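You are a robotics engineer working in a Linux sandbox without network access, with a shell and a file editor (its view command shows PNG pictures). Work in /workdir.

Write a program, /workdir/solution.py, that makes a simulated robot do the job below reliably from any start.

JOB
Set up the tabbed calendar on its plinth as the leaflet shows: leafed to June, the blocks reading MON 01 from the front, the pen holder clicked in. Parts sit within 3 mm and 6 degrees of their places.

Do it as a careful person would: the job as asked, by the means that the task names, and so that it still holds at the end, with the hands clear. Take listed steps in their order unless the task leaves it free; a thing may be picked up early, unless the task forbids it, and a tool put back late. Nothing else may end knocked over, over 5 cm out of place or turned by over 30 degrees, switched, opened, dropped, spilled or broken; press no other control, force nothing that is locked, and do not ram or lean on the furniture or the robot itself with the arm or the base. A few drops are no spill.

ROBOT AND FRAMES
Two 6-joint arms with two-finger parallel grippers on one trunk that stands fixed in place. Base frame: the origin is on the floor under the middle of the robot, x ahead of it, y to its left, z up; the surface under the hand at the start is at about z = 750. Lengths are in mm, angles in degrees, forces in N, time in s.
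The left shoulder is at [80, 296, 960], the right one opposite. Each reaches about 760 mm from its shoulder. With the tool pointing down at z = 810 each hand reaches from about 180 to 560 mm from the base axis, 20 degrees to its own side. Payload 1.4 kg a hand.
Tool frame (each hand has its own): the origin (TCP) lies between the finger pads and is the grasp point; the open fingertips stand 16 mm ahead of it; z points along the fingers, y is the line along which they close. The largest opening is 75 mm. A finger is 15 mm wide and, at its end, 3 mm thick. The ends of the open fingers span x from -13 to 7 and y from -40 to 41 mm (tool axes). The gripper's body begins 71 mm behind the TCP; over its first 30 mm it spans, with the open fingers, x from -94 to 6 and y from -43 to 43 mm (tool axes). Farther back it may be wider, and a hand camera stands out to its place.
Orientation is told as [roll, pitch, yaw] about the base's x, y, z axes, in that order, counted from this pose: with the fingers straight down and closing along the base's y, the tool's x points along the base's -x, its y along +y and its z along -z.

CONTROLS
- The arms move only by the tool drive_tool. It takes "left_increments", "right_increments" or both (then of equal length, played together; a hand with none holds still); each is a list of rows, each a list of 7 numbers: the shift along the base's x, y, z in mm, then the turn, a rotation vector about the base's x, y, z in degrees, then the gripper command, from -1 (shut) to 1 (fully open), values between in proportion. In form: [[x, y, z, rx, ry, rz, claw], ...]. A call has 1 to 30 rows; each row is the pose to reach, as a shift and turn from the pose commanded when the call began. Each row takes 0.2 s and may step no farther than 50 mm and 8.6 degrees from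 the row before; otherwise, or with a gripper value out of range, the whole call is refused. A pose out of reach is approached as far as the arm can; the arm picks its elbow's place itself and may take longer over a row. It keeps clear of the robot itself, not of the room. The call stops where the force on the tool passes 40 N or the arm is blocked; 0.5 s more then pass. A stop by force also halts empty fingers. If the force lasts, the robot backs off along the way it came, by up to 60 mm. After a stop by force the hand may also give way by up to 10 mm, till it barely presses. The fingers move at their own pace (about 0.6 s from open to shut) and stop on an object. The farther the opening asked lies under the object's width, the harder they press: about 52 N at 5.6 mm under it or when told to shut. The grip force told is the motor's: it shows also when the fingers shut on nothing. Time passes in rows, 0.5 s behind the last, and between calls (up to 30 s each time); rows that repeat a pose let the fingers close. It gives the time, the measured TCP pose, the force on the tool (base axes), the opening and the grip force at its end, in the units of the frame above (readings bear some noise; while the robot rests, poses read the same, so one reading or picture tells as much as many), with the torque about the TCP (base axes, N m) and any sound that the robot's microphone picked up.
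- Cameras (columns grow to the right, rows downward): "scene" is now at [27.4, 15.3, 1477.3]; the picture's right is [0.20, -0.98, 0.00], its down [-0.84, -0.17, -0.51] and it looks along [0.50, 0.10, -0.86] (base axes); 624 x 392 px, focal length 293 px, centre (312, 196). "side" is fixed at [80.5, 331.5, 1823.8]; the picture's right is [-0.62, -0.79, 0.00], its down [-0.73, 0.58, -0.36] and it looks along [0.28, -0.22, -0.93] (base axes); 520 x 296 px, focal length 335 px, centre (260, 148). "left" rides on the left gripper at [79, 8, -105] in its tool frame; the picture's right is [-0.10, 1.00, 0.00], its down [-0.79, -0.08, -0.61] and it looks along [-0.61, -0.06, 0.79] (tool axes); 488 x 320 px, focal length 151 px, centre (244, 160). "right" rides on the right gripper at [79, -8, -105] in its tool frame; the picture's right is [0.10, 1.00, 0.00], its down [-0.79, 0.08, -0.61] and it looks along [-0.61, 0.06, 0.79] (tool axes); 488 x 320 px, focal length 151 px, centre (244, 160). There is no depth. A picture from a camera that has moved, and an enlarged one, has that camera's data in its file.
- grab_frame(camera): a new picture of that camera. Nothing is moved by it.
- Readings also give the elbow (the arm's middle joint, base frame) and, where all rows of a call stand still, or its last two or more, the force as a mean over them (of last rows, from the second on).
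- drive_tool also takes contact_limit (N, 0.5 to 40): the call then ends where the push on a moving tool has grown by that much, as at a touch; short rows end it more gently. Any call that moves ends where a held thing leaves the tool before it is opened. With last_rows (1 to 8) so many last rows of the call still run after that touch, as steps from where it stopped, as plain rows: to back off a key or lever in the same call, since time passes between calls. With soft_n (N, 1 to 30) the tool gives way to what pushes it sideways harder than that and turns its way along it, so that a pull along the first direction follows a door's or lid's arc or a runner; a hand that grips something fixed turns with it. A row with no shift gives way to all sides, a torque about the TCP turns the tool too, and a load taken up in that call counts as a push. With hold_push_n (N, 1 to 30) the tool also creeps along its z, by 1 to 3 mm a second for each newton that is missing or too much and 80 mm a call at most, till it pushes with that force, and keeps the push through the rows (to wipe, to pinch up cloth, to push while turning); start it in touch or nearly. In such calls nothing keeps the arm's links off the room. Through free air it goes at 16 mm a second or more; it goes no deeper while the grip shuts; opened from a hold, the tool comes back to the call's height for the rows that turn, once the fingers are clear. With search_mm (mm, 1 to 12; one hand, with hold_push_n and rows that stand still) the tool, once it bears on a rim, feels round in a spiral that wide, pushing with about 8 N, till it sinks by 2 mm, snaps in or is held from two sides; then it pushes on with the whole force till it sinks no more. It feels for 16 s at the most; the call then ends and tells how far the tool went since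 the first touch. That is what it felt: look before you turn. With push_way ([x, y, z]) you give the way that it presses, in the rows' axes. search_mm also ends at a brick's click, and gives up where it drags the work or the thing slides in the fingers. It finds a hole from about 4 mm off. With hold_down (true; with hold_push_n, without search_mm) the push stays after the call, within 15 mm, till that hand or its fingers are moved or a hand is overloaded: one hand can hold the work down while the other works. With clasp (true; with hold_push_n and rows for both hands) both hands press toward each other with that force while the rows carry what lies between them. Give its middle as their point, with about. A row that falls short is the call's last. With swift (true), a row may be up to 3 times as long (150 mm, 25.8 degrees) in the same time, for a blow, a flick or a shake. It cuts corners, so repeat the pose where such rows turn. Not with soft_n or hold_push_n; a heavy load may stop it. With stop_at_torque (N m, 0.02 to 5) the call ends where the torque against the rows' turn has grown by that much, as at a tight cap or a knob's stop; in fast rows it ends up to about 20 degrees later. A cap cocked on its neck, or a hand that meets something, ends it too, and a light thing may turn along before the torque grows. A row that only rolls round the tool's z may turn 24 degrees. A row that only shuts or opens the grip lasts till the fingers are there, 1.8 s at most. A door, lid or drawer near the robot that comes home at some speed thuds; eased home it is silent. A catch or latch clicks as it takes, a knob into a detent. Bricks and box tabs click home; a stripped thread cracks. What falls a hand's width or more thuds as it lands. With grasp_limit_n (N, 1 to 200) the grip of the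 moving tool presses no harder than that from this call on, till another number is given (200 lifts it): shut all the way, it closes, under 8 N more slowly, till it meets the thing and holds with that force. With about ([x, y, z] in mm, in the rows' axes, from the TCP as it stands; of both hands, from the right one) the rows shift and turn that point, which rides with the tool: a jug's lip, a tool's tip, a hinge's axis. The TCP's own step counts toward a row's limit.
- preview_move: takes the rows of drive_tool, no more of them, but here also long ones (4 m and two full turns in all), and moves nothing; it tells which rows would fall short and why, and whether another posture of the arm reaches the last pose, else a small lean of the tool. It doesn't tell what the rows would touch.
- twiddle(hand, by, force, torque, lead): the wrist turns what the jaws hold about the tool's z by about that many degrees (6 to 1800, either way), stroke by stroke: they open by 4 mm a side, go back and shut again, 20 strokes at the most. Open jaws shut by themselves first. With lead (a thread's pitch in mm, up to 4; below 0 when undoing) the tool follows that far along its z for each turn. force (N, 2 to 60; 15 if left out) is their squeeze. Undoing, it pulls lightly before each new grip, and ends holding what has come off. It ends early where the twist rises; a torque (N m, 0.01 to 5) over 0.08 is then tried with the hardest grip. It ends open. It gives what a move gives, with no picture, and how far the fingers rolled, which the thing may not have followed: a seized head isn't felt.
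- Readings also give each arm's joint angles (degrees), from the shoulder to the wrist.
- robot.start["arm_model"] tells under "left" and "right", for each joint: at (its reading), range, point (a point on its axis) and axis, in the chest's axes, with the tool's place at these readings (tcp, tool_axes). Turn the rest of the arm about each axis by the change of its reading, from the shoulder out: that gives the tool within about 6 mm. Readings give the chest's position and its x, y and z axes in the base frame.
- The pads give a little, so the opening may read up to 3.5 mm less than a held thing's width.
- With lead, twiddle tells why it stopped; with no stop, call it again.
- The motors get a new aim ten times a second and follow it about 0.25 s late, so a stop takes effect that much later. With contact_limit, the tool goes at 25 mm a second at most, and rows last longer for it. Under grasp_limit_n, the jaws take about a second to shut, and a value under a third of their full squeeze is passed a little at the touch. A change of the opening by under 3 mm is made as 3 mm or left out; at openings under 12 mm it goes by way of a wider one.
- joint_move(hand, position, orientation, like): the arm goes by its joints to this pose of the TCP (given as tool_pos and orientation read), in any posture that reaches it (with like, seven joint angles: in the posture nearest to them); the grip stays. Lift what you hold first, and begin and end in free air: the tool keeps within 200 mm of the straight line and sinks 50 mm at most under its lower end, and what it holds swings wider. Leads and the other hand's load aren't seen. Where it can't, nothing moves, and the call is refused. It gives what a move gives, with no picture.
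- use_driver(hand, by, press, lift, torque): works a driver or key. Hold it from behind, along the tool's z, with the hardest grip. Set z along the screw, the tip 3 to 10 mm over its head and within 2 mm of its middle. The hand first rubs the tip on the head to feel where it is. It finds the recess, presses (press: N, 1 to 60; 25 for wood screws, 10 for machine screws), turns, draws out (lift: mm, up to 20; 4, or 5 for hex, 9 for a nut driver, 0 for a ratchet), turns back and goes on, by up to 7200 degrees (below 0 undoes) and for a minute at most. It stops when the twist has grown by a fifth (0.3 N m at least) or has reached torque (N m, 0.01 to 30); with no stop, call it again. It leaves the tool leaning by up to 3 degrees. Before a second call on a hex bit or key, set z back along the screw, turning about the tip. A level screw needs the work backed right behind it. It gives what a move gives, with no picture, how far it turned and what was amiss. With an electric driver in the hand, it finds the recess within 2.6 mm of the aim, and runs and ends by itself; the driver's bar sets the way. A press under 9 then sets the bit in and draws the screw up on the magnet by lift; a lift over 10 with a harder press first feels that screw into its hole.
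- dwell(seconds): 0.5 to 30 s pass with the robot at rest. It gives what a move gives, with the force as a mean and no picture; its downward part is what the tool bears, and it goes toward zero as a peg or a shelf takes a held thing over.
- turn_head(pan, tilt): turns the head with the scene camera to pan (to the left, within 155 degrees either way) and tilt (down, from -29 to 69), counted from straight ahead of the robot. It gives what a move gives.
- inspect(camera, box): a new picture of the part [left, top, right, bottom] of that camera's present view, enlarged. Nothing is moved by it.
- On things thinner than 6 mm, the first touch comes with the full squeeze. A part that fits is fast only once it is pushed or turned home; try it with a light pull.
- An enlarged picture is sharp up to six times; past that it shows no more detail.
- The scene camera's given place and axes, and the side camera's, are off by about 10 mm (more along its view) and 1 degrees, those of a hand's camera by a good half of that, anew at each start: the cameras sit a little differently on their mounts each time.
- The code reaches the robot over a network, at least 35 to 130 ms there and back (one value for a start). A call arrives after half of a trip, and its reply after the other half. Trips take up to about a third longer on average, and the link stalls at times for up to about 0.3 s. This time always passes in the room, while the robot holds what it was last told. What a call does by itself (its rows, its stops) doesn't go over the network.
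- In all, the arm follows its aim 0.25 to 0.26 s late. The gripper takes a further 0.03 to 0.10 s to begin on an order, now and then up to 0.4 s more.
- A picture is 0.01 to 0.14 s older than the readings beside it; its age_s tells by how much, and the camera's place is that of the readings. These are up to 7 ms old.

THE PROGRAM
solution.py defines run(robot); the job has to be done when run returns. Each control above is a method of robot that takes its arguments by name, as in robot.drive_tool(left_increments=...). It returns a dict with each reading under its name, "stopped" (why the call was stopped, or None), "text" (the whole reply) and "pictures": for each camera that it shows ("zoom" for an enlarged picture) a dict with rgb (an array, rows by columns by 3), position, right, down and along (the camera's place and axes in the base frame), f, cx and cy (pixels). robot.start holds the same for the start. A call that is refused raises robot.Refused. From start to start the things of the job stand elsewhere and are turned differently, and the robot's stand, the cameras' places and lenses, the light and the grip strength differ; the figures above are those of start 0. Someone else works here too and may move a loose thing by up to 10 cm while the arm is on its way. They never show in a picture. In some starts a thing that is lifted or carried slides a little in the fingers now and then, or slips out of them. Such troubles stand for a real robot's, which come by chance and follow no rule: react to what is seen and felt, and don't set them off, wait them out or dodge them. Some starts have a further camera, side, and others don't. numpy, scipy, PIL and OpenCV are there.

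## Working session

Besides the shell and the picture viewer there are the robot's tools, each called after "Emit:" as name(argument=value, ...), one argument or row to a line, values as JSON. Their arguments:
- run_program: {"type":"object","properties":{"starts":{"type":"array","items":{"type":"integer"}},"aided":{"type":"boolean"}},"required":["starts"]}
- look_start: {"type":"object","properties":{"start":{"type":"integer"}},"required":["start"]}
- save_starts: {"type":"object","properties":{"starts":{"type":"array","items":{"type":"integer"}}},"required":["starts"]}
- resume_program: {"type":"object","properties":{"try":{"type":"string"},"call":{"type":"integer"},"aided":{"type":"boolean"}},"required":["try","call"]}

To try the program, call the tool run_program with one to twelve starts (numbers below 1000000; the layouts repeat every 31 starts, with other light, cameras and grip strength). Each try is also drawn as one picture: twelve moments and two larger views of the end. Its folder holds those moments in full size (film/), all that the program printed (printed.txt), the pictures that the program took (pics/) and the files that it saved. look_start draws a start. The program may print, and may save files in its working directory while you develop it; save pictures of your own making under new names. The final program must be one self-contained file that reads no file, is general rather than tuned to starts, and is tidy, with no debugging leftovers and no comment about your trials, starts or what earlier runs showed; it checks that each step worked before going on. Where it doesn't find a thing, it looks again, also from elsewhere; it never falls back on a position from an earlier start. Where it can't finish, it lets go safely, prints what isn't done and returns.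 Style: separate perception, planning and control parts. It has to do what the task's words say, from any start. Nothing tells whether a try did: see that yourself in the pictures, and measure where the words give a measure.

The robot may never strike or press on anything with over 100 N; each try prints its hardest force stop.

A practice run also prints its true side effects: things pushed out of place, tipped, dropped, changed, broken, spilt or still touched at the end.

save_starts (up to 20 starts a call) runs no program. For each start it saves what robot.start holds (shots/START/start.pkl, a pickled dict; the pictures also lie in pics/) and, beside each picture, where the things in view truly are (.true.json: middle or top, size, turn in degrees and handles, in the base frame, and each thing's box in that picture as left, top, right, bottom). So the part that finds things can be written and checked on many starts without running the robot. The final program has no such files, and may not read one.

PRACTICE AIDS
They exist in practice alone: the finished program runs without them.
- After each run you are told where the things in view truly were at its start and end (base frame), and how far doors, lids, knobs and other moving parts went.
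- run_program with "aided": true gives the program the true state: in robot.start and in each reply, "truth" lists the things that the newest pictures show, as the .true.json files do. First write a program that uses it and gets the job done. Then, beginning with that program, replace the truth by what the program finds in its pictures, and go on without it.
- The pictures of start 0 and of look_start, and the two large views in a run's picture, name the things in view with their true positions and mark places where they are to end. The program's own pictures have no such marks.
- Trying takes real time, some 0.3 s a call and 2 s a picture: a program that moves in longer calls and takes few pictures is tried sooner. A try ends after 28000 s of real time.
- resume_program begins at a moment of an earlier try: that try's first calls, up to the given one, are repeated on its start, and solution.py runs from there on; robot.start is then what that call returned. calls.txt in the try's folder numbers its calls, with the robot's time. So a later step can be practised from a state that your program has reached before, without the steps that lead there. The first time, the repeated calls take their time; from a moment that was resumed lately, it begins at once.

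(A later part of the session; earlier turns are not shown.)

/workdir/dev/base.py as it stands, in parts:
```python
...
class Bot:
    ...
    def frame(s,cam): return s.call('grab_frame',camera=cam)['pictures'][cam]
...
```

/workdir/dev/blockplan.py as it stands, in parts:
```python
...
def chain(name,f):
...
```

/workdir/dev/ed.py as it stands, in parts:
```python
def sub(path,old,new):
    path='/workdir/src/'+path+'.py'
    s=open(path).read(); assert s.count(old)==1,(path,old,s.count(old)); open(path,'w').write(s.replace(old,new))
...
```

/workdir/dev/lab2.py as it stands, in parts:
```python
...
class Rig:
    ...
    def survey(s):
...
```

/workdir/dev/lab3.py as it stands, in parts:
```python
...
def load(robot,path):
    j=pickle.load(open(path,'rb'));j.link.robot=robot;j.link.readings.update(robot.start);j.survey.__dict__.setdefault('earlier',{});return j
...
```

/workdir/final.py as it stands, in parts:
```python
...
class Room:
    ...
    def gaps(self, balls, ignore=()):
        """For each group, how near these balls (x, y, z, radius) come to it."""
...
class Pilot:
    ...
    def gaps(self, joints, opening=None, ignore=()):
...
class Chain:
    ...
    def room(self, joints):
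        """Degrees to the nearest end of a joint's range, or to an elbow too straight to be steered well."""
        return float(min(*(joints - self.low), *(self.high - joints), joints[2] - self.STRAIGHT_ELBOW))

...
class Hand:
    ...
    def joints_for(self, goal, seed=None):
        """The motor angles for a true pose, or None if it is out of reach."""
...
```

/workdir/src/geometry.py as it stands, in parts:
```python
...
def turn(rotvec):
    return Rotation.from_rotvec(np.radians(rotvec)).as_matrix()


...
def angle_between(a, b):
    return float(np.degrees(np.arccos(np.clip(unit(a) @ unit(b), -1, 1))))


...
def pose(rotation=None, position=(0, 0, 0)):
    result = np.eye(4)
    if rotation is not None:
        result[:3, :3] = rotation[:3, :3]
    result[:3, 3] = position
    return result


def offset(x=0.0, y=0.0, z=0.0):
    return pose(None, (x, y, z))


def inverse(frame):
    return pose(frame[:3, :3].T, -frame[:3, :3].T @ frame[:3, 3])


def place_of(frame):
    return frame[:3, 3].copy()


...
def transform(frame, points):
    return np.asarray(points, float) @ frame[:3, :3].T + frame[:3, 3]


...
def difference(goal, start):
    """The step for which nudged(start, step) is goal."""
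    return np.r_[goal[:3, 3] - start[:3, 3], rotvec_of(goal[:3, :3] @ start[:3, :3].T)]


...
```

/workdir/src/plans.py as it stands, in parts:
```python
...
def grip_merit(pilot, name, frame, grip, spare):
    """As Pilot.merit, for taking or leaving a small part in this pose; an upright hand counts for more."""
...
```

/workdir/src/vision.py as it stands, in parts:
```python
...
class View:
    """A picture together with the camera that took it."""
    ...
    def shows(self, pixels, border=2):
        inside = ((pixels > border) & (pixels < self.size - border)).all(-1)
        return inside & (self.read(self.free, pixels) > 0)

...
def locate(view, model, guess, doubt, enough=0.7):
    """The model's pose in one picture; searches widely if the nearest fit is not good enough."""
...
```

```bash
cd /workdir && grep -E "^##" runs/092_start103/log.txt | sed -n '/white True/,$p' | head -8 | cut -c1-200; ls runs/092_start103/state_2[7-9]* runs/092_start103/dbg*trouble*|head; cat > /tmp/a.py <<'E'
from lab3 import *
j=pickle.load(open('/workdir/runs/092_start103/state_285.pkl','rb'));L=j.layout
print(place_of(inverse(L['pad'])@L['red']),place_of(L['red']),L['red'][:3,:3],place_of(L['pad']))
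a=j.right
for k,g in enumerate(BLOCK_GRIPS):
    goal=L['red']@g
    if angle_between(goal[:3,2],-Z)<20 and abs(goal[2,1])<0.45:
        q=a.hand.joints_for(goal)
        print(k,round(grip_merit(a,'red',L['red'],g,16),2),None if q is None else (round(a.hand.chain.room(q)),{n:round(v) for n,v in a.gaps(q,46,('red',)).items() if v<30}))
E
./py /tmp/a.py
```

```text
## is_seated_white True [ 0.1 -0.7  0.1  0.3 -0.4 -0.6] call 265 t 365.1 cube[-0.3 -0.6 -0.3] 0/0 cale[-1.4 -0.3 -0.8] 0/76 bloc[-0.4 -0.6 -0.3] 0/0
## is_seated_red False [382.6  -3.1 -12.4   2.9  10.8  29.3] call 267 t 365.1 cube[-0.3 -0.6 -0.3] 0/0 cale[-1.4 -0.3 -0.8] 0/76 bloc[-0.4 -0.6 -0.3] 0/0
## TROUBLE seat_red the red cube is not where it was call 273 t 372.7 [0.0, 46.2]
## is_seated_red False [446.8 -62.2 -12.3   1.2  -3.2  13.6] call 285 t 378.7 cube[-0.3 -0.6 -0.3] 0/0 cale[-1.4 -0.3 -0.8] 0/76 bloc[-0.4 -0.6 -0.3] 0/0
## TROUBLE seat_red the red cube is out of reach call 285 t 378.7 [0.0, 46.2]
## is_seated_red False [446.7 -62.3 -12.2   1.   -3.3  13.5] call 288 t 378.7 cube[-0.3 -0.6 -0.3] 0/0 cale[-1.4 -0.3 -0.8] 0/76 bloc[-0.4 -0.6 -0.3] 0/0
## TROUBLE seat_red the red cube is out of reach call 288 t 378.7 [0.0, 46.2]
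## is_seated_red False [446.7 -62.3 -12.1   1.2  -3.3  13.6] call 291 t 378.7 cube[-0.3 -0.6 -0.3] 0/0 cale[-1.4 -0.3 -0.8] 0/76 bloc[-0.4 -0.6 -0.3] 0/0
runs/092_start103/dbg_104_trouble_right.jpg
runs/092_start103/dbg_105_trouble_head.jpg
runs/092_start103/dbg_121_trouble_head.jpg
runs/092_start103/dbg_124_trouble_head.jpg
runs/092_start103/dbg_127_trouble_head.jpg
runs/092_start103/dbg_130_trouble_head.jpg
runs/092_start103/dbg_133_trouble_head.jpg
runs/092_start103/dbg_136_trouble_head.jpg
runs/092_start103/dbg_178_trouble_head.jpg
runs/092_start103/dbg_181_trouble_head.jpg
[501.2 -94.3  15.1] [ 346.9 -395.1  770. ] [[ 0.2  1.  -0. ]
 [-1.   0.2  0.1]
 [ 0.1  0.   1. ]] [437.6 106.8 755. ]
17 -8.35 None
18 -8.85 None
19 -8.27 None
29 -1.25 (42, {'desk': 11, 'surroundings': -22})
30 -1.22 (54, {'desk': 13, 'surroundings': -20})
31 -1.2 (36, {'desk': 11, 'surroundings': -21})
59 -0.99 (45, {'desk': 12, 'surroundings': -18})
60 -1.26 (54, {'desk': 14, 'surroundings': -21})
61 -1.15 (43, {'desk': 13, 'surroundings': -20})
83 -8.47 None
84 -0.92 (3, {'desk': 14, 'surroundings': -15})
85 -0.85 (11, {'desk': 12, 'surroundings': -15})
```

```bash
cd /workdir && python3 - <<'E'
import cv2,glob
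fs=['runs/092_start103/dbg_121_trouble_head.jpg','runs/092_start107/dbg_098_trouble_head.jpg']
ims=[cv2.imread(f) for f in fs]
import numpy as np
cv2.imwrite('/tmp/m.png',np.hstack(ims))
E
ls shots | wc -l; python3 -c "
import json,glob
f=sorted(glob.glob('/workdir/shots/10/pics/*scene*.true.json'))[0]
for t in json.load(open(f)): print(t if not isinstance(t,dict) else {k:t[k] for k in t if k in('name','centre','size','yaw','top','middle')})
"
```

```text
20
time_s
things
```

View /tmp/m.png

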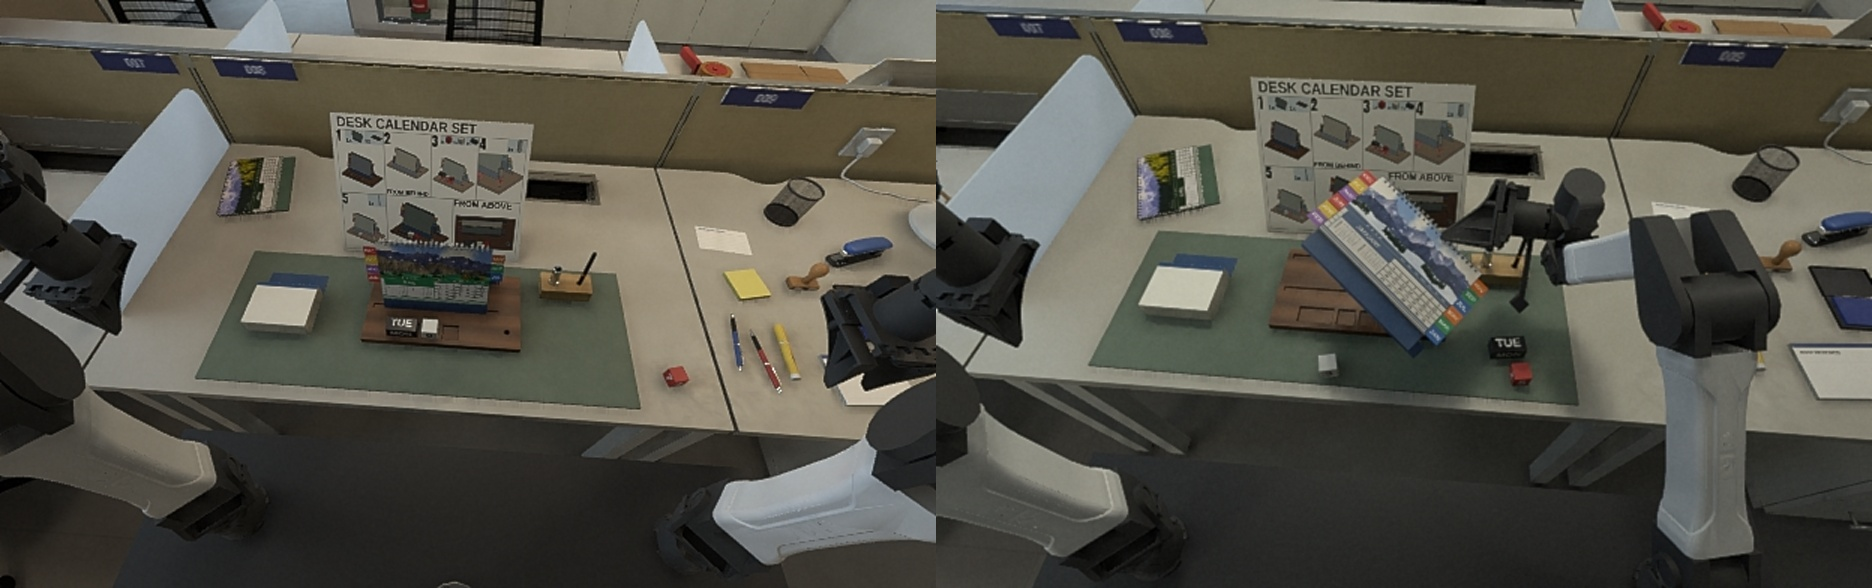

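```bash
cd /workdir && cat > /tmp/a.py <<'E'
from lab3 import *
import json,glob,collections
R=collections.defaultdict(list)
for d in sorted(glob.glob('/workdir/shots/*')):
    T={}
    for f in glob.glob(d+'/pics/*.true.json'):
        for t in json.load(open(f))['things']: T[t['name'],tuple(t.get('centre',t.get('top',[0])))]=t
    pad=[t for t in T.values() if 'pad' in t['name'] and t.get('size',[0])[0]>500 or max(t.get('size',[0]))==860]
    if not pad: print(d,sorted({k[0] for k in T})); break
    p=pad[0];P=pose(rz(-90),p['centre'])
    for t in T.values(): R[t['name']].append(np.r_[transform(inverse(P),t['centre']),t['size']])
for k,v in R.items(): v=np.array(v);print(k,len(v),v.min(0)[:3],v.max(0)[:3],v[0,3:])
E
./py /tmp/a.py
```

```text
Traceback (most recent call last):
  File "/tmp/a.py", line 11, in <module>
    for t in T.values(): R[t['name']].append(np.r_[transform(inverse(P),t['centre']),t['size']])
                                                                                     ~^^^^^^^^
KeyError: 'size'
```

```bash
cd /workdir && sed -i "s/t\['size'\]\])/t.get('size',[0,0,0])])/" /tmp/a.py && ./py /tmp/a.py
```

```text
/workdir/shots/10 ['back board', 'calendar plinth', 'date cube', 'desk pen', 'pen holder', 'tabbed april leaf', 'tabbed august leaf', 'tabbed calendar', 'tabbed february leaf', 'tabbed january leaf', 'tabbed june leaf', 'tabbed march leaf', 'tabbed may leaf', 'tabbed october leaf', 'weekday block']
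calendar plinth 2 [18. 17. 12.] [37. 28. 12.] [325. 180.  18.]
date cube 4 [ 159. -118.   18.] [417.  43.  18.] [30. 30. 30.]
tabbed calendar 2 [-300.   -3.   42.] [-300.   -3.   42.] [218. 179.  12.]
weekday block 2 [294. -72.  18.] [309. -54.  18.] [62. 30. 30.]
desk pen 2 [330.  97.  75.] [330.  99.  75.] [ 10.  10. 134.]
pen holder 2 [272.  98.  55.] [272. 100.  55.] [24. 24. 56.]
pen 4 [663. -41.   3.] [741.  11.   3.] [142.  12.  10.]
desk pad 2 [0. 0. 0.] [0. 0. 0.] [860. 320.   5.]
back board 2 [-300.  -15.   40.] [-300.  -14.   40.] [0. 0. 0.]
highlighter 1 [758. -21.   7.] [758. -21.   7.] [122.  17.  17.]
tabbed january leaf 2 [-298.    6.   46.] [-298.    6.   46.] [0. 0. 0.]
tabbed march leaf 2 [-298.    6.   46.] [-298.    7.   46.] [0. 0. 0.]
tabbed may leaf 2 [-298.    6.   45.] [-298.    7.   45.] [0. 0. 0.]
tabbed july leaf 2 [-298.    7.   45.] [-298.    7.   45.] [0. 0. 0.]
tabbed september leaf 1 [-298.    8.   44.] [-298.    8.   44.] [0. 0. 0.]
```

```bash
cd /workdir && cat > /tmp/a.py <<'E'
from lab3 import *
import json,glob,collections
R=collections.defaultdict(list)
for d in sorted(glob.glob('/workdir/shots/*')):
    T={}
    for f in glob.glob(d+'/pics/*.true.json'):
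        for t in json.load(open(f))['things']: T[t['name'],tuple(t.get('centre',t.get('top',[0])))]=t
    p=[t for t in T.values() if t['name']=='tabbed calendar'][0];P=pose(rz(-90),[*p['centre'][:2],755])@offset(300,3)
    for t in T.values():
        if 'centre' in t and 'leaf' not in t['name']: R[t['name']].append(np.r_[transform(inverse(P),t['centre']),t.get('size',[0,0,0])])
for k,v in R.items(): v=np.array(v);print(k,len(v),v.min(0)[:3],v.max(0)[:3],v[0,3:])
print(np.array(R['date cube'])[:,:2].round().tolist())
E
./py /tmp/a.py; grep -h "is not where it was" runs/0[5-9]*/printed.txt | sort | uniq -c; ls -d runs/0[5-9]* | wc -l
```

```text
calendar plinth 20 [-22.  14.   9.] [38. 41.  9.] [325. 180.  18.]
date cube 40 [ -21. -162.   13.] [448. 175.  15.] [30. 30. 30.]
tabbed calendar 20 [-300.   -3.   39.] [-300.   -3.   39.] [218. 179.  12.]
weekday block 20 [292. -87.  15.] [325. -27.  15.] [62. 30. 30.]
desk pen 20 [329.  94.  72.] [332. 109.  72.] [ 10.  10. 134.]
pen holder 20 [271.  95.  52.] [274. 109.  52.] [24. 24. 56.]
pen 16 [642. -41.   0.] [741.  14.   0.] [142.  12.  10.]
desk pad 17 [-1. -2. -3.] [ 0.  4. -3.] [860. 320.   5.]
back board 20 [-300.  -15.   37.] [-299.  -14.   37.] [0. 0. 0.]
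highlighter 3 [737. -21.   4.] [759. -11.   4.] [122.  17.  17.]
drilled block 1 [301.  96.  17.] [301.  96.  17.] [110.  50.  34.]
[[386.0, -21.0], [159.0, -118.0], [243.0, -31.0], [417.0, 43.0], [361.0, -133.0], [439.0, -35.0], [219.0, -153.0], [378.0, -89.0], [354.0, 162.0], [338.0, -128.0], [369.0, 32.0], [428.0, 93.0], [-1.0, -133.0], [329.0, -123.0], [394.0, -81.0], [276.0, 18.0], [-11.0, -87.0], [306.0, 23.0], [238.0, 24.0], [190.0, -146.0], [-8.0, -130.0], [388.0, 3.0], [99.0, -162.0], [448.0, -2.0], [-21.0, -111.0], [228.0, -140.0], [345.0, 171.0], [396.0, -16.0], [415.0, -79.0], [195.0, -137.0], [360.0, 175.0], [396.0, -44.0], [411.0, -21.0], [374.0, -137.0], [82.0, -156.0], [164.0, -136.0], [406.0, 17.0], [240.0, -130.0], [102.0, -110.0], [438.0, -2.0]]
      3 Trouble: the pen holder is not where it was.
      2 Trouble: the red cube is not where it was.
      5 Trouble: the weekday block is not where it was.
      2 Trouble: the white cube is not where it was.
115
```

```bash
cd /workdir && python3 -c "import cv2;print(cv2.__version__,cv2.SIFT_create)"; cat src/eyes.py; sed -n 1,75p src/vision.py; grep -n "^def \|^class " src/vision.py; grep -n -A14 "^def flat_pictures\|^def sweep_poses" src/vision.py; cat rd
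```

```text
4.12.0 <built-in function SIFT_create>
from arms import *
# ======================================================================
# Perception: the cameras
# ======================================================================


def given_camera(picture):
    axes = np.column_stack([picture["right"], picture["down"], picture["along"]])
    return pose(nearest_rotation(axes), picture["position"])


class Camera:
    """A camera whose pose is kept more exactly than its pictures tell."""

    def __init__(self, link, name):
        self.link, self.name = link, name
        self.lens = link.robot.start["pictures"][name]
        self.pose = given_camera(self.lens)

    def turn(self, pan, tilt):
        """Turns the head. Gives the new view."""
        self.link.call("turn_head", pan=pan, tilt=tilt)
        self.lens = self.link.picture(self.name)
        self.pose = given_camera(self.lens)
        return View(self.lens, self.pose)

    def scale_at(self, point):
        return View(self.lens, self.pose).scale_at(point)

    def doubt_at(self, point):
        """How far off a thing at this point may seem: three shifts and three turns."""
        return np.array([1, 1, 0.3, 0.1, 0.1, 0.4])

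    def look(self, points=None, margin=6):
        """A new view; with points, one enlarged on them."""
        camera, box = self.pose, None
        if points is not None:
            whole = View(self.lens, camera)
            pixels = whole.project(points)
            low, high = (np.clip(corner, 0, whole.size) for corner in (pixels.min(0) - margin, pixels.max(0) + margin))
            half = np.maximum(high - low, whole.size / 6) / 2
            middle = np.clip((low + high) / 2, half, whole.size - half)
            box = np.r_[middle - half, middle + half] if (2 * half < 0.9 * whole.size).all() else None
        return View(self.link.picture(self.name, box), camera)

    def look_for(self, model, guess, doubt, hidden=()):
        """A view of where a part may be. hidden lists the bodies that block the view, by their corners."""
        corners = transform(guess, model.ends[:, 0])
        view = self.look(corners, 4 + 2 * max(doubt[:3]) * self.scale_at(corners.mean(0)))
        for points in hidden:
            view.hide(points)
        return view

    def sight(self, model, guess, doubt, least, hidden=(), fewest=16):
        """The pose of a part near the guessed one, or None if too small a share or too few of its pieces show."""
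        fit = locate(self.look_for(model, guess, doubt, hidden), model, guess, doubt, least + 0.1)
        return fit.frame if fit.support >= least and fit.count >= fewest else None


class HandCamera(Camera):
    """The camera on a hand. Its place on the hand is measured on the outline of the fingers."""

    def __init__(self, hand):
        self.link, self.name, self.hand = hand.link, hand.name, hand
        self.lens = self.link.robot.start["pictures"][self.name]
        self.mount = inverse(hand.motor_pose()) @ given_camera(self.lens)

    @property
    def pose(self):
        return self.hand.pose @ self.mount

    def doubt_at(self, point):
        return self.hand.doubt_at(point)

    def aimed(self, rotation, target, distance, above=24.0):
        """The pose of a hand turned like this that shows a target so many degrees above its fingers."""
        sight = rotation @ self.mount[:3, :3] @ rx(above) @ Z
        return pose(rotation, target - distance * sight - rotation @ place_of(self.mount))

    def measure_mount(self):
        """Tells whether the fingers stood out well enough."""
        eye = offset(*place_of(self.mount))
        model = Edges().add(finger_edges(self.hand.opening), inverse(eye))
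        view = Camera.look(self, transform(self.hand.pose @ eye, model.ends[:, 0]), margin=18)
        view.camera = self.mount
        fit = locate(view, model, eye, (5, 4, 5, 0.4, 0.4, 0.4), enough=0.85)
        if fit.support > 0.75:
            self.mount = eye @ inverse(fit.frame) @ self.mount
        return fit.support > 0.75

    def measure_grip(self, model, grip):
        """The hand's pose in the frame of the part that it holds, or None if that does not show there."""
        held, slipped = (0.4, 0.5, 2, 0.3, 0.7, 0.3), (4, 0.6, 5, 0.6, 6, 0.6)
        view = self.look_for(model, self.hand.pose @ inverse(grip), slipped)
        view.camera = self.mount
        for doubt, least in ((held, 0.62), (slipped, 0.45)):
            fit = locate(view, model, inverse(grip), doubt)
            if fit.support > least:
                return inverse(fit.frame)
        return None

    def look(self, points=None, margin=6):
        view = super().look(points, margin)
        tool = self.hand.pose
        for side in (1, -1):
            view.hide(transform(tool, finger_points(FINGER_HULL, side, self.hand.opening)), 2)
        view.hide(transform(tool, box_corners([-60, -50, -90], [14, 50, -56])), 2)
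        return view
from geometry import *
# ======================================================================
# Perception, general part: pictures, and fitting models of parts to them
# ======================================================================
PLAIN = np.zeros(3)
LIGHTER = np.ones(3) / np.sqrt(3)
DARKER = -LIGHTER


class View:
    """A picture together with the camera that took it."""

    def __init__(self, picture, camera):
        self.rgb = np.asarray(picture["rgb"], np.float32)[..., :3]
        self.size = np.array(self.rgb.shape[1::-1])
        self.focal = picture["f"]
        self.centre = np.array([picture["cx"], picture["cy"]])
        self.camera = camera
        self.smooth = cv2.GaussianBlur(self.rgb, (0, 0), 0.7)
        self.free = np.ones(self.rgb.shape[:2], np.uint8)

    @property
    def eye(self):
        return self.camera[:3, 3]

    def project(self, points):
        local = (np.asarray(points, float) - self.eye) @ self.camera[:3, :3]
        return local[..., :2] / np.maximum(local[..., 2:], 1.0) * self.focal + self.centre

    def rays(self, pixels):
        flat = (np.asarray(pixels, float) - self.centre) / self.focal
        return np.concatenate([flat, np.ones_like(flat[..., :1])], -1) @ self.camera[:3, :3].T

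    def on_level(self, pixels, height):
        rays = self.rays(pixels)
        return self.eye + rays * (height - self.eye[2]) / np.minimum(rays[..., 2:], -1e-3)

    def scale_at(self, point):
        """Pixels per mm at this point."""
        return self.focal / max((point - self.eye) @ self.camera[:3, 2], 20.0)

    def read(self, image, pixels):
        """The image's values at any array of pixel places."""
        flat = np.clip(pixels, -9, 9999).reshape(-1, 2).astype(np.float32) - 0.5
        padded = np.pad(flat, ((0, 512 - len(flat) % 512), (0, 0))).reshape(-1, 512, 2)
        values = cv2.remap(image, padded, None, cv2.INTER_LINEAR, borderMode=cv2.BORDER_REPLICATE)
        values = values.reshape(-1, *image.shape[2:])[:len(flat)]
        return values.reshape(*pixels.shape[:-1], *image.shape[2:])

    def colours(self, points):
        return self.read(self.smooth, self.project(points))

    def shows(self, pixels, border=2):
        inside = ((pixels > border) & (pixels < self.size - border)).all(-1)
        return inside & (self.read(self.free, pixels) > 0)

    def hide(self, points, margin=3):
        """Marks the outline of a convex body, cut off just ahead of the lens, as blocking the view."""
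        depths = (points - self.eye) @ self.camera[:3, 2] - 12
        ahead, behind = np.flatnonzero(depths > 0), np.flatnonzero(depths <= 0)
        cuts = [(points[j] * depths[i] - points[i] * depths[j]) / (depths[i] - depths[j]) for i in ahead for j in behind]
        if len(ahead):
            hull = cv2.convexHull(self.project([*points[ahead], *cuts]).astype(np.int32))
            cv2.fillConvexPoly(self.free, hull, 0)
            cv2.polylines(self.free, [hull], True, 0, 2 * int(margin) + 1)


class Edges:
    """The edges of a part, in its own frame, cut into short straight pieces.

    A piece shows while the camera lies ahead of both of its two facings. It is looked for as
    a rise of its tint (a colour mix) in the direction of its side, or as any change of colour
    if its tint is PLAIN.
    """

10:class View:
68:class Edges:
155:def edge_pieces(view, model, frame):
168:def edge_strength(rise, level, tints):
175:def find_edges(view, model, frame, reach):
206:def flat_pictures(view, squares, half):
216:def peak_of(scores):
226:class Prints:
251:def find_prints(view, prints, frame, reach):
260:class Fit:
273:def fit_pose(sources, guess, doubt, reaches, start):
305:def rank_poses(view, model, frames, blur):
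324:def search_pose(view, model, guess, doubt, size, seed):
344:def sweep_poses(view, model, guess, reach, yaws, count=10):
356:def locate(view, model, guess, doubt, enough=0.7):
375:def changed_places(view, before):
385:def tones_of(colours, white):
391:class Patch:
206:def flat_pictures(view, squares, half):
207-    """The squares (frames, z outward) as seen from straight above, a pixel to a mm."""
208-    grid = np.arange(-half - 0.25, half + 0.3, 0.5)
209-    flat = np.stack(np.meshgrid(grid, grid), -1)
210-    points = np.einsum("nij,yxj->nyxi", squares[:, :3, :2], flat) + squares[:, None, None, :3, 3]
211-    fine = view.colours(points)
212-    return [cv2.GaussianBlur(cv2.resize(each, None, fx=0.5, fy=0.5, interpolation=cv2.INTER_AREA), (0, 0), 0.6)
213-            for each in fine]
214-
215-
216-def peak_of(scores):
217-    """The place of the highest score, counted from the middle, or None if it lies on the border."""
218-    row, column = np.unravel_index(scores.argmax(), scores.shape)
219-    if not (0 < row < len(scores) - 1 and 0 < column < len(scores) - 1):
220-        return None
--
344:def sweep_poses(view, model, guess, reach, yaws, count=10):
345-    """For each of these turns about the vertical, the best pose within reach (mm) of the guess; the best first."""
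346-    steps = np.linspace(-reach, reach, count + 1)
347-    ranked = []
348-    for yaw in yaws:
349-        turned = turned_about(guess, rz(yaw), transform(guess, model.middle))
350-        frames = [shifted(turned, [x, y, 0]) for x in steps for y in steps]
351-        scores = rank_poses(view, model, frames, 1.1 * reach / count)
352-        ranked.append((scores.max(), frames[scores.argmax()]))
353-    return [frame for _, frame in sorted(ranked, key=lambda each: -each[0])]
354-
355-
356-def locate(view, model, guess, doubt, enough=0.7):
357-    """The model's pose in one picture; searches widely if the nearest fit is not good enough."""
358-    def worth(fit):
#!/bin/bash
# rd NAMES SEED [RUN CALL ...]: dev wrapper that drops these parts once
n=$1; s=$2; shift 2; /workdir/rs "$@"
echo "import drops; drops.watch(); drops.hook('$n'.split(','),$s)" >> /workdir/solution.py
```

```bash
cd /workdir && cp -r src backup/src_1300 && cat dev/drops.py dev/ed.py; sed -n 356,425p src/vision.py; grep -n "^def " src/geometry.py; head -12 src/geometry.py
```

```text
from lab3 import *
import lab3,survey as _survey
def hook(names,seed=0):
    todo=set(names);carry=Job.carry_to
    def carry_to(j,arm,name,goal,pace):
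        if name not in todo: return carry(j,arm,name,goal,pace)
        todo.discard(name);hand=arm.hand;rng=np.random.default_rng([seed,int(j.link.readings['clock']*10)])
        def follow(path,**o):
            del hand.follow
            k=int(rng.uniform(0.1,0.9)*len(path));hand.follow(path[:k+1],learn=False)
            hand.claw=min(1,2*(hand.opening+25)/75-1);hand.follow((path[k+1:]+path[-1:]*3)[:3],learn=False);hand.open_to(0);hand.open_to(0)
            log('## DROPPED',name,k,len(path),'call',j.link.robot._n-1);return False
        hand.follow=follow
        return carry(j,arm,name,goal,pace)
    Job.carry_to=carry_to
def watch():
    cp=_survey.changed_places
    def changed_places(view,before):
        r=cp(view,before);snap(view,tag='changes',before=before.rgb.astype(np.uint8));log(f' [{lab3._n[0]}] changes',np.array(r).round().tolist());return r
    _survey.changed_places=changed_places
    seat=Job.seat
    def seat2(j,name):
        f=j.layout[name];mid=transform(f,PART_SIZES[name][2]/2*Z*(name in ROD_SIZES));key={'weekday':'weekday block','holder':'pen holder','pen':'desk pen'}.get(name,'date cube')
        t=min((t for t in j.link.readings.get('truth',[]) if t['name']==key),key=lambda t:length(t['centre']-mid),default=None)
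        if t and not any(a.carries for a in j.arms): log('## at',name,transform(inverse(j.layout['plinth']),mid).round(),'err',mid-t['centre'],'tilt',round(tilt_of(f)),t.get('tilt',0))
        return seat(j,name)
    Job.seat=seat2;seat2.__name__='seat'
    grasp=Job.grasp
    def grasp2(j,m):
        log('## move',m.name,m.arm.name[0],'grip',round(-np.sign(m.grip[0,2])*(180-tilt_of(m.grip))),'tool',round(180-tilt_of(twisted(j.layout[m.name],m.twist)@m.grip)),'to',m.base,round(tilt_of(m.end)));return grasp(j,m)
    Job.grasp=grasp2
    st=Job.is_seated
    def is_seated(j,name):
        DUMP[0]=1;return st(j,name)
    Job.is_seated=is_seated
def sub(path,old,new):
    path='/workdir/src/'+path+'.py'
    s=open(path).read(); assert s.count(old)==1,(path,old,s.count(old)); open(path,'w').write(s.replace(old,new))
def between(path,first,last,new):
    path='/workdir/src/'+path+'.py'
    s=open(path).read(); a=s.index(first); b=s.index(last,a); open(path,'w').write(s[:a]+new+s[b:])
def locate(view, model, guess, doubt, enough=0.7):
    """The model's pose in one picture; searches widely if the nearest fit is not good enough."""
    def worth(fit):
        return fit.count * fit.support - 0.5 * np.square(difference(fit.frame, guess) / doubt).sum()

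    def refined(start):
        if model.prints is None:
            return max((fit_pose([(view, model)], guess, doubt, reaches, start) for reaches in ((4, 2.5, 1.5, 1), (1.5, 1.5, 1))), key=worth)
        start = fit_pose([(view, model.prints)], guess, doubt, (18, 12, 6, 3), start).frame
        return fit_pose([(view, model), (view, model.prints)], guess, doubt, (2, 1.5, 1), start)

    best = refined(guess)
    for seed in range(4):
        if best.support >= enough + 0.1 * (seed == 0):
            break
        best = max(best, refined(search_pose(view, model, guess, doubt, length(model.ends.std((0, 1))), seed)), key=worth)
    return best


def changed_places(view, before):
    """The middles of the patches in which a view differs from an earlier one of the same kind, the largest first."""
    ratio = np.log((view.smooth + 15) / (before.smooth + 15))
    change = np.abs(cv2.GaussianBlur(ratio - np.median(ratio, (0, 1)), (0, 0), 1.0)).max(-1)
    changed = cv2.morphologyEx(np.uint8(change > 0.2) * before.free, cv2.MORPH_CLOSE, np.ones((9, 9)))
    _, _, stats, middles = cv2.connectedComponentsWithStats(changed)
    areas = stats[1:, cv2.CC_STAT_AREA]
    return [middles[k + 1] + 0.5 for k in np.argsort(-areas) if areas[k] > 20]


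def tones_of(colours, white):
    """Redness, blueness and brightness, as logarithms and as against this white."""
    logs = np.log((colours + 1) / white)
    return np.stack([logs[..., 0] - logs[..., 1], logs[..., 2] - logs[..., 1], logs.mean(-1)], -1)


class Patch:
    """A level rectangle of one tone by which a thing can be told, in the thing's frame."""

    STEP, PRINT = 3.0, 7
    GRID = np.stack(np.meshgrid(np.arange(120, 820, STEP), np.arange(-700, 800, STEP), [0], indexing="ij"), -1)[:, :, 0]

    def __init__(self, middle, size, tone, leeway):
        self.middle, self.size, self.tone, self.leeway = (np.array(each, float) for each in (middle, size, tone, leeway))

    def likeness(self, view, points, white):
        misfit = (tones_of(view.colours(points), white) - self.tone) / self.leeway
        likeness = np.float32(np.exp(-0.5 * np.square(misfit).sum(-1)) * view.shows(view.project(points)))
        return cv2.morphologyEx(likeness, cv2.MORPH_CLOSE, np.ones((self.PRINT, self.PRINT)))

    def kernel(self, yaw):
        """Weights that add up the patch and take off a band round it."""
        steps = np.arange(-(half := int(length(self.size) / 2 / self.STEP) + 6), half + 1) * self.STEP
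        local = np.stack(np.meshgrid(steps, steps, indexing="ij"), -1) @ rz(yaw)[:2, :2]
        beyond = (np.abs(local) - self.size / 2).max(-1)
        inner, band = beyond < 0, (beyond > 2) & (beyond < 14)
        return np.float32(inner / inner.sum() - 0.7 * band / band.sum())

    def spots(self, view, height, white, count, allowed=lambda points: True):
        """The likeliest poses of the patch, to half a turn, if its thing stands at this height where it is allowed."""
        points = self.GRID + (height + self.middle[2]) * Z
        likeness = self.likeness(view, points, white)
        yaws = np.arange(0, 180, np.clip(900 / self.size[0], 3, 30))
        scores = np.array([cv2.filter2D(likeness, -1, self.kernel(yaw), borderType=cv2.BORDER_CONSTANT) for yaw in yaws])
        best = scores.max(0) * allowed(points)
        for _ in range(count):
            at = np.unravel_index(best.argmax(), best.shape)
            if best[at] < 0.04:
                return
            yield pose(rz(yaws[scores[:, at[0], at[1]].argmax()]), points[at])
            best[np.linalg.norm(points - points[at], axis=-1) < max(0.8 * self.size[1], 24)] = 0
18:def unit(v):
23:def length(v):
27:def wrap(angle, period=360.0):
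31:def turn(rotvec):
35:def rx(angle):
39:def ry(angle):
43:def rz(angle):
47:def rotvec_of(rotation):
51:def angle_between(a, b):
55:def nearest_rotation(matrix):
60:def axes_from(z, y):
67:def pose(rotation=None, position=(0, 0, 0)):
75:def offset(x=0.0, y=0.0, z=0.0):
79:def inverse(frame):
83:def place_of(frame):
87:def yaw_of(frame):
91:def tilt_of(frame):
95:def transform(frame, points):
99:def shifted(frame, shift):
103:def levelled(frame, height):
107:def slid_along_sight(frame, camera, rise):
113:def turned_about(frame, rotation, centre):
117:def nudged(frame, step):
122:def difference(goal, start):
127:def box_corners(low, high):
# ======================================================================
# Geometry: poses are 4 x 4 matrices, lengths are mm, angles are degrees
# ======================================================================
import contextlib
import itertools
from functools import partial

import cv2
import numpy as np
from scipy.linalg import eigh
from scipy.spatial.distance import cdist
from scipy.spatial.transform import Rotation
```

```bash
cd /workdir && cat > /tmp/e.py <<'E'
from ed import *
sub('vision','''def changed_places(view, before):''','''class Landmarks:
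    """The striking spots of a flat print, by which it is found again wherever it shows."""

    def __init__(self, view, frame, box):
        """Takes them from a view of the print, which lies in the plane z = 0 of this frame, within this box."""
        pixels, looks = self.spots_in(view)
        eye, rays = transform(inverse(frame), view.eye), view.rays(pixels) @ frame[:3, :3]
        points = eye - rays * eye[2] / rays[:, 2:]
        inside = ((points > box[0]) & (points < box[1])).all(1)
        self.points, self.looks = points[inside] * [1, 1, 0], looks[inside]

    @staticmethod
    def spots_in(view):
        spots, looks = cv2.SIFT_create(contrastThreshold=0.012).detectAndCompute(np.uint8(view.rgb), view.free)
        return np.reshape([spot.pt for spot in spots], (-1, 2)) + 0.5, looks if spots else np.zeros((0, 128))

    def poses_in(self, view):
        """The poses that the print may have, the likelier first."""
        pixels, looks = self.spots_in(view)
        apart = np.pad(cdist(self.looks, looks), ((0, 0), (0, 2)), constant_values=999)
        clear = apart.min(1) < 0.85 * np.sort(apart)[:, 1]
        if clear.sum() < 8:
            return []
        points, rays = self.points[clear], (pixels[apart[clear].argmin(1)] - view.centre) / view.focal
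        agreed = cv2.findHomography(points[:, :2], rays, cv2.RANSAC, 2 / view.focal, maxIters=20000)[1].ravel() > 0
        if agreed.sum() < 8:
            return []
        _, turns, places, _ = cv2.solvePnPGeneric(points[agreed], rays[agreed], np.eye(3), None, flags=cv2.SOLVEPNP_IPPE)
        return [view.camera @ pose(turn(np.degrees(rotvec.ravel())), place.ravel())
                for rotvec, place in zip(turns, places) if np.isfinite([rotvec, place]).all()]


def changed_places(view, before):''')
E
./py /tmp/e.py; ls runs/092_start111/pics | sed -n '1,400p' | grep png | tr '\n' ' ' | cut -c1-1500; grep -n "inspect\|grab" runs/092_start111/calls.txt | head -45 | tr '\n' ';'; cat runs/092_start111/pics/$(ls runs/092_start111/pics | grep zoom | grep json | head -1)
```

```text
000_left.png 000_right.png 000_scene.png 000_side.png 005_scene.png 006_zoom.png 007_zoom.png 008_zoom.png 009_zoom.png 010_zoom.png 011_zoom.png 012_zoom.png 013_zoom.png 014_zoom.png 015_zoom.png 016_zoom.png 017_zoom.png 018_zoom.png 019_zoom.png 020_zoom.png 022_zoom.png 023_zoom.png 024_zoom.png 025_zoom.png 028_zoom.png 030_zoom.png 033_zoom.png 035_zoom.png 038_zoom.png 040_zoom.png 043_zoom.png 045_zoom.png 048_zoom.png 050_zoom.png 053_zoom.png 055_zoom.png 056_zoom.png 057_zoom.png 058_zoom.png 059_zoom.png 062_zoom.png 066_zoom.png 082_zoom.png 084_zoom.png 101_zoom.png 110_left.png 111_right.png 112_scene.png 122_zoom.png 123_zoom.png 124_zoom.png 125_zoom.png 127_zoom.png 128_zoom.png 129_zoom.png 130_zoom.png 131_zoom.png 133_zoom.png 137_zoom.png 138_right.png 143_zoom.png 145_zoom.png 146_zoom.png 147_zoom.png 148_zoom.png 149_zoom.png 150_zoom.png 152_zoom.png 153_zoom.png 154_zoom.png 155_zoom.png 158_zoom.png 159_right.png 164_right.png 165_right.png 168_zoom.png 169_zoom.png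 171_zoom.png 172_zoom.png 173_zoom.png 174_zoom.png 175_zoom.png 176_zoom.png 177_zoom.png 178_zoom.png 182_zoom.png 183_left.png 184_zoom.png 185_zoom.png 186_zoom.png 187_zoom.png 188_zoom.png 189_zoom.png 190_zoom.png 191_zoom.png 194_scene.png 195_zoom.png 196_zoom.png 197_zoom.png 198_zoom.png 199_zoom.png 200_zoom.png 201_zoom.png 202_zoom.png 203_zoom.png 205_zoom.png 207_zoom.png 208_right.png 213_zoom.png 215_zoom.png 216_zoom.png 217_zoom.png 218_zoom.png 219_zoom.png 220_zoo
4:4 6.1 s grab_frame;5:5 7.2 s inspect;6:6 7.4 s inspect;7:7 7.8 s inspect;8:8 8.0 s inspect;9:9 8.1 s inspect;10:10 8.5 s inspect;11:11 8.9 s inspect;12:12 9.1 s inspect;13:13 9.3 s inspect;14:14 9.3 s inspect;15:15 9.4 s inspect;16:16 9.4 s inspect;17:17 9.5 s inspect;18:18 9.7 s inspect;19:19 13.7 s inspect;20:20 13.8 s inspect;21:21 14.5 s inspect;22:22 14.6 s inspect;23:23 15.3 s inspect;25:25 19.8 s inspect;27:27 23.6 s inspect;29:29 27.8 s inspect;31:31 30.9 s inspect;33:33 34.7 s inspect;35:35 38.4 s inspect;37:37 42.3 s inspect;39:39 47.1 s inspect;41:41 50.2 s inspect;43:43 53.7 s inspect;45:45 56.4 s inspect;47:47 60.3 s inspect;48:48 60.3 s inspect;49:49 60.4 s inspect;50:50 60.5 s inspect;51:51 60.8 s inspect;53:53 62.8 s inspect;56:56 68.5 s inspect;69:69 86.8 s inspect;71:71 90.6 s inspect;85:85 106.7 s inspect;92:92 121.2 s grab_frame;93:93 121.3 s grab_frame;94:94 121.3 s grab_frame;103:103 133.4 s inspect;{"position": [33.4, 5.5, 1481.9], "right": [0.0693, -0.9976, 0.0], "down": [-0.8266, -0.0574, -0.5598], "along": [0.5584, 0.0388, -0.8286], "f": 517.4, "cx": 272.0, "cy": 128.5, "age_s": 0.019}
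```

```bash
cd /workdir && cat > /tmp/a.py <<'E'
from lab3 import *
import json
d='/workdir/runs/092_start111'
j=pickle.load(open(d+'/state_102.pkl','rb'));j0=pickle.load(open(d+'/state_48.pkl','rb'))
def V(n):
    p=json.load(open(f'{d}/pics/{n:03d}_zoom.json'));p['rgb']=cv2.imread(f'{d}/pics/{n:03d}_zoom.png')[:,:,::-1];return View(p,j.survey.head.pose)
for n in (57,58,59,122,123,124,125,127): v=V(n);print(n,v.size,v.focal)
v=V(59);f=locate(v,EDGES['calendar'],j0.layout['calendar'],(4,4,2,1,1,2),0.55).frame
m=Landmarks(v,f,CALENDAR_BOX);print(len(m.points))
for n in (101,122,123,124,125,127):
    t=time.time();ps=m.poses_in(V(n));print(n,time.time()-t,[difference(inverse(j.layout['plinth'])@p,STANDING) for p in ps])
E
./py /tmp/a.py
```

```text
57 [624 392] 1315.6
58 [624 392] 1501.9
59 [624 392] 1300.2
122 [624 392] 1315.6
123 [624 392] 437.4
124 [624 392] 1238.8
125 [624 392] 1238.8
127 [624 392] 1203.7
945
101 0.19883203506469727 [array([-23.4,  38.7,  17.4, -64.9,  42. , -18.1]), array([-18.9,  -2.2,  62.3,  -5.7,  38. , -23.4])]
122 0.18826866149902344 [array([ 3.7,  3.6, -4.8, -3.1, -0.7, -0.4]), array([  7.7,  47.2, -63.7, -77.6,  -2.1,  -7.1])]
123 0.1568763256072998 [array([ 3.7, -0.5, -0.4, -2. , -0.6, -0.6]), array([  7.1,  47.2, -65.8, -78.7,  -0.9,  -3.9])]
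124 0.1607372760772705 [array([ 3.6,  3.2, -4.1, -3.1, -0.7, -0.5]), array([  6.1,  45.3, -60.5, -77.4,  -1.3,  -4.6])]
125 0.16557717323303223 [array([ 3.7,  3.7, -4.7, -3.1, -0.6, -0.2]), array([  7.1,  46.6, -62.3, -77.4,  -2.2,  -7.1])]
127 0.16459298133850098 [array([ 4. ,  4.2, -5.6, -3.3, -0.5,  0.1]), array([ 10. ,  47.4, -63.8, -77. ,  -3.2, -10.3])]
```

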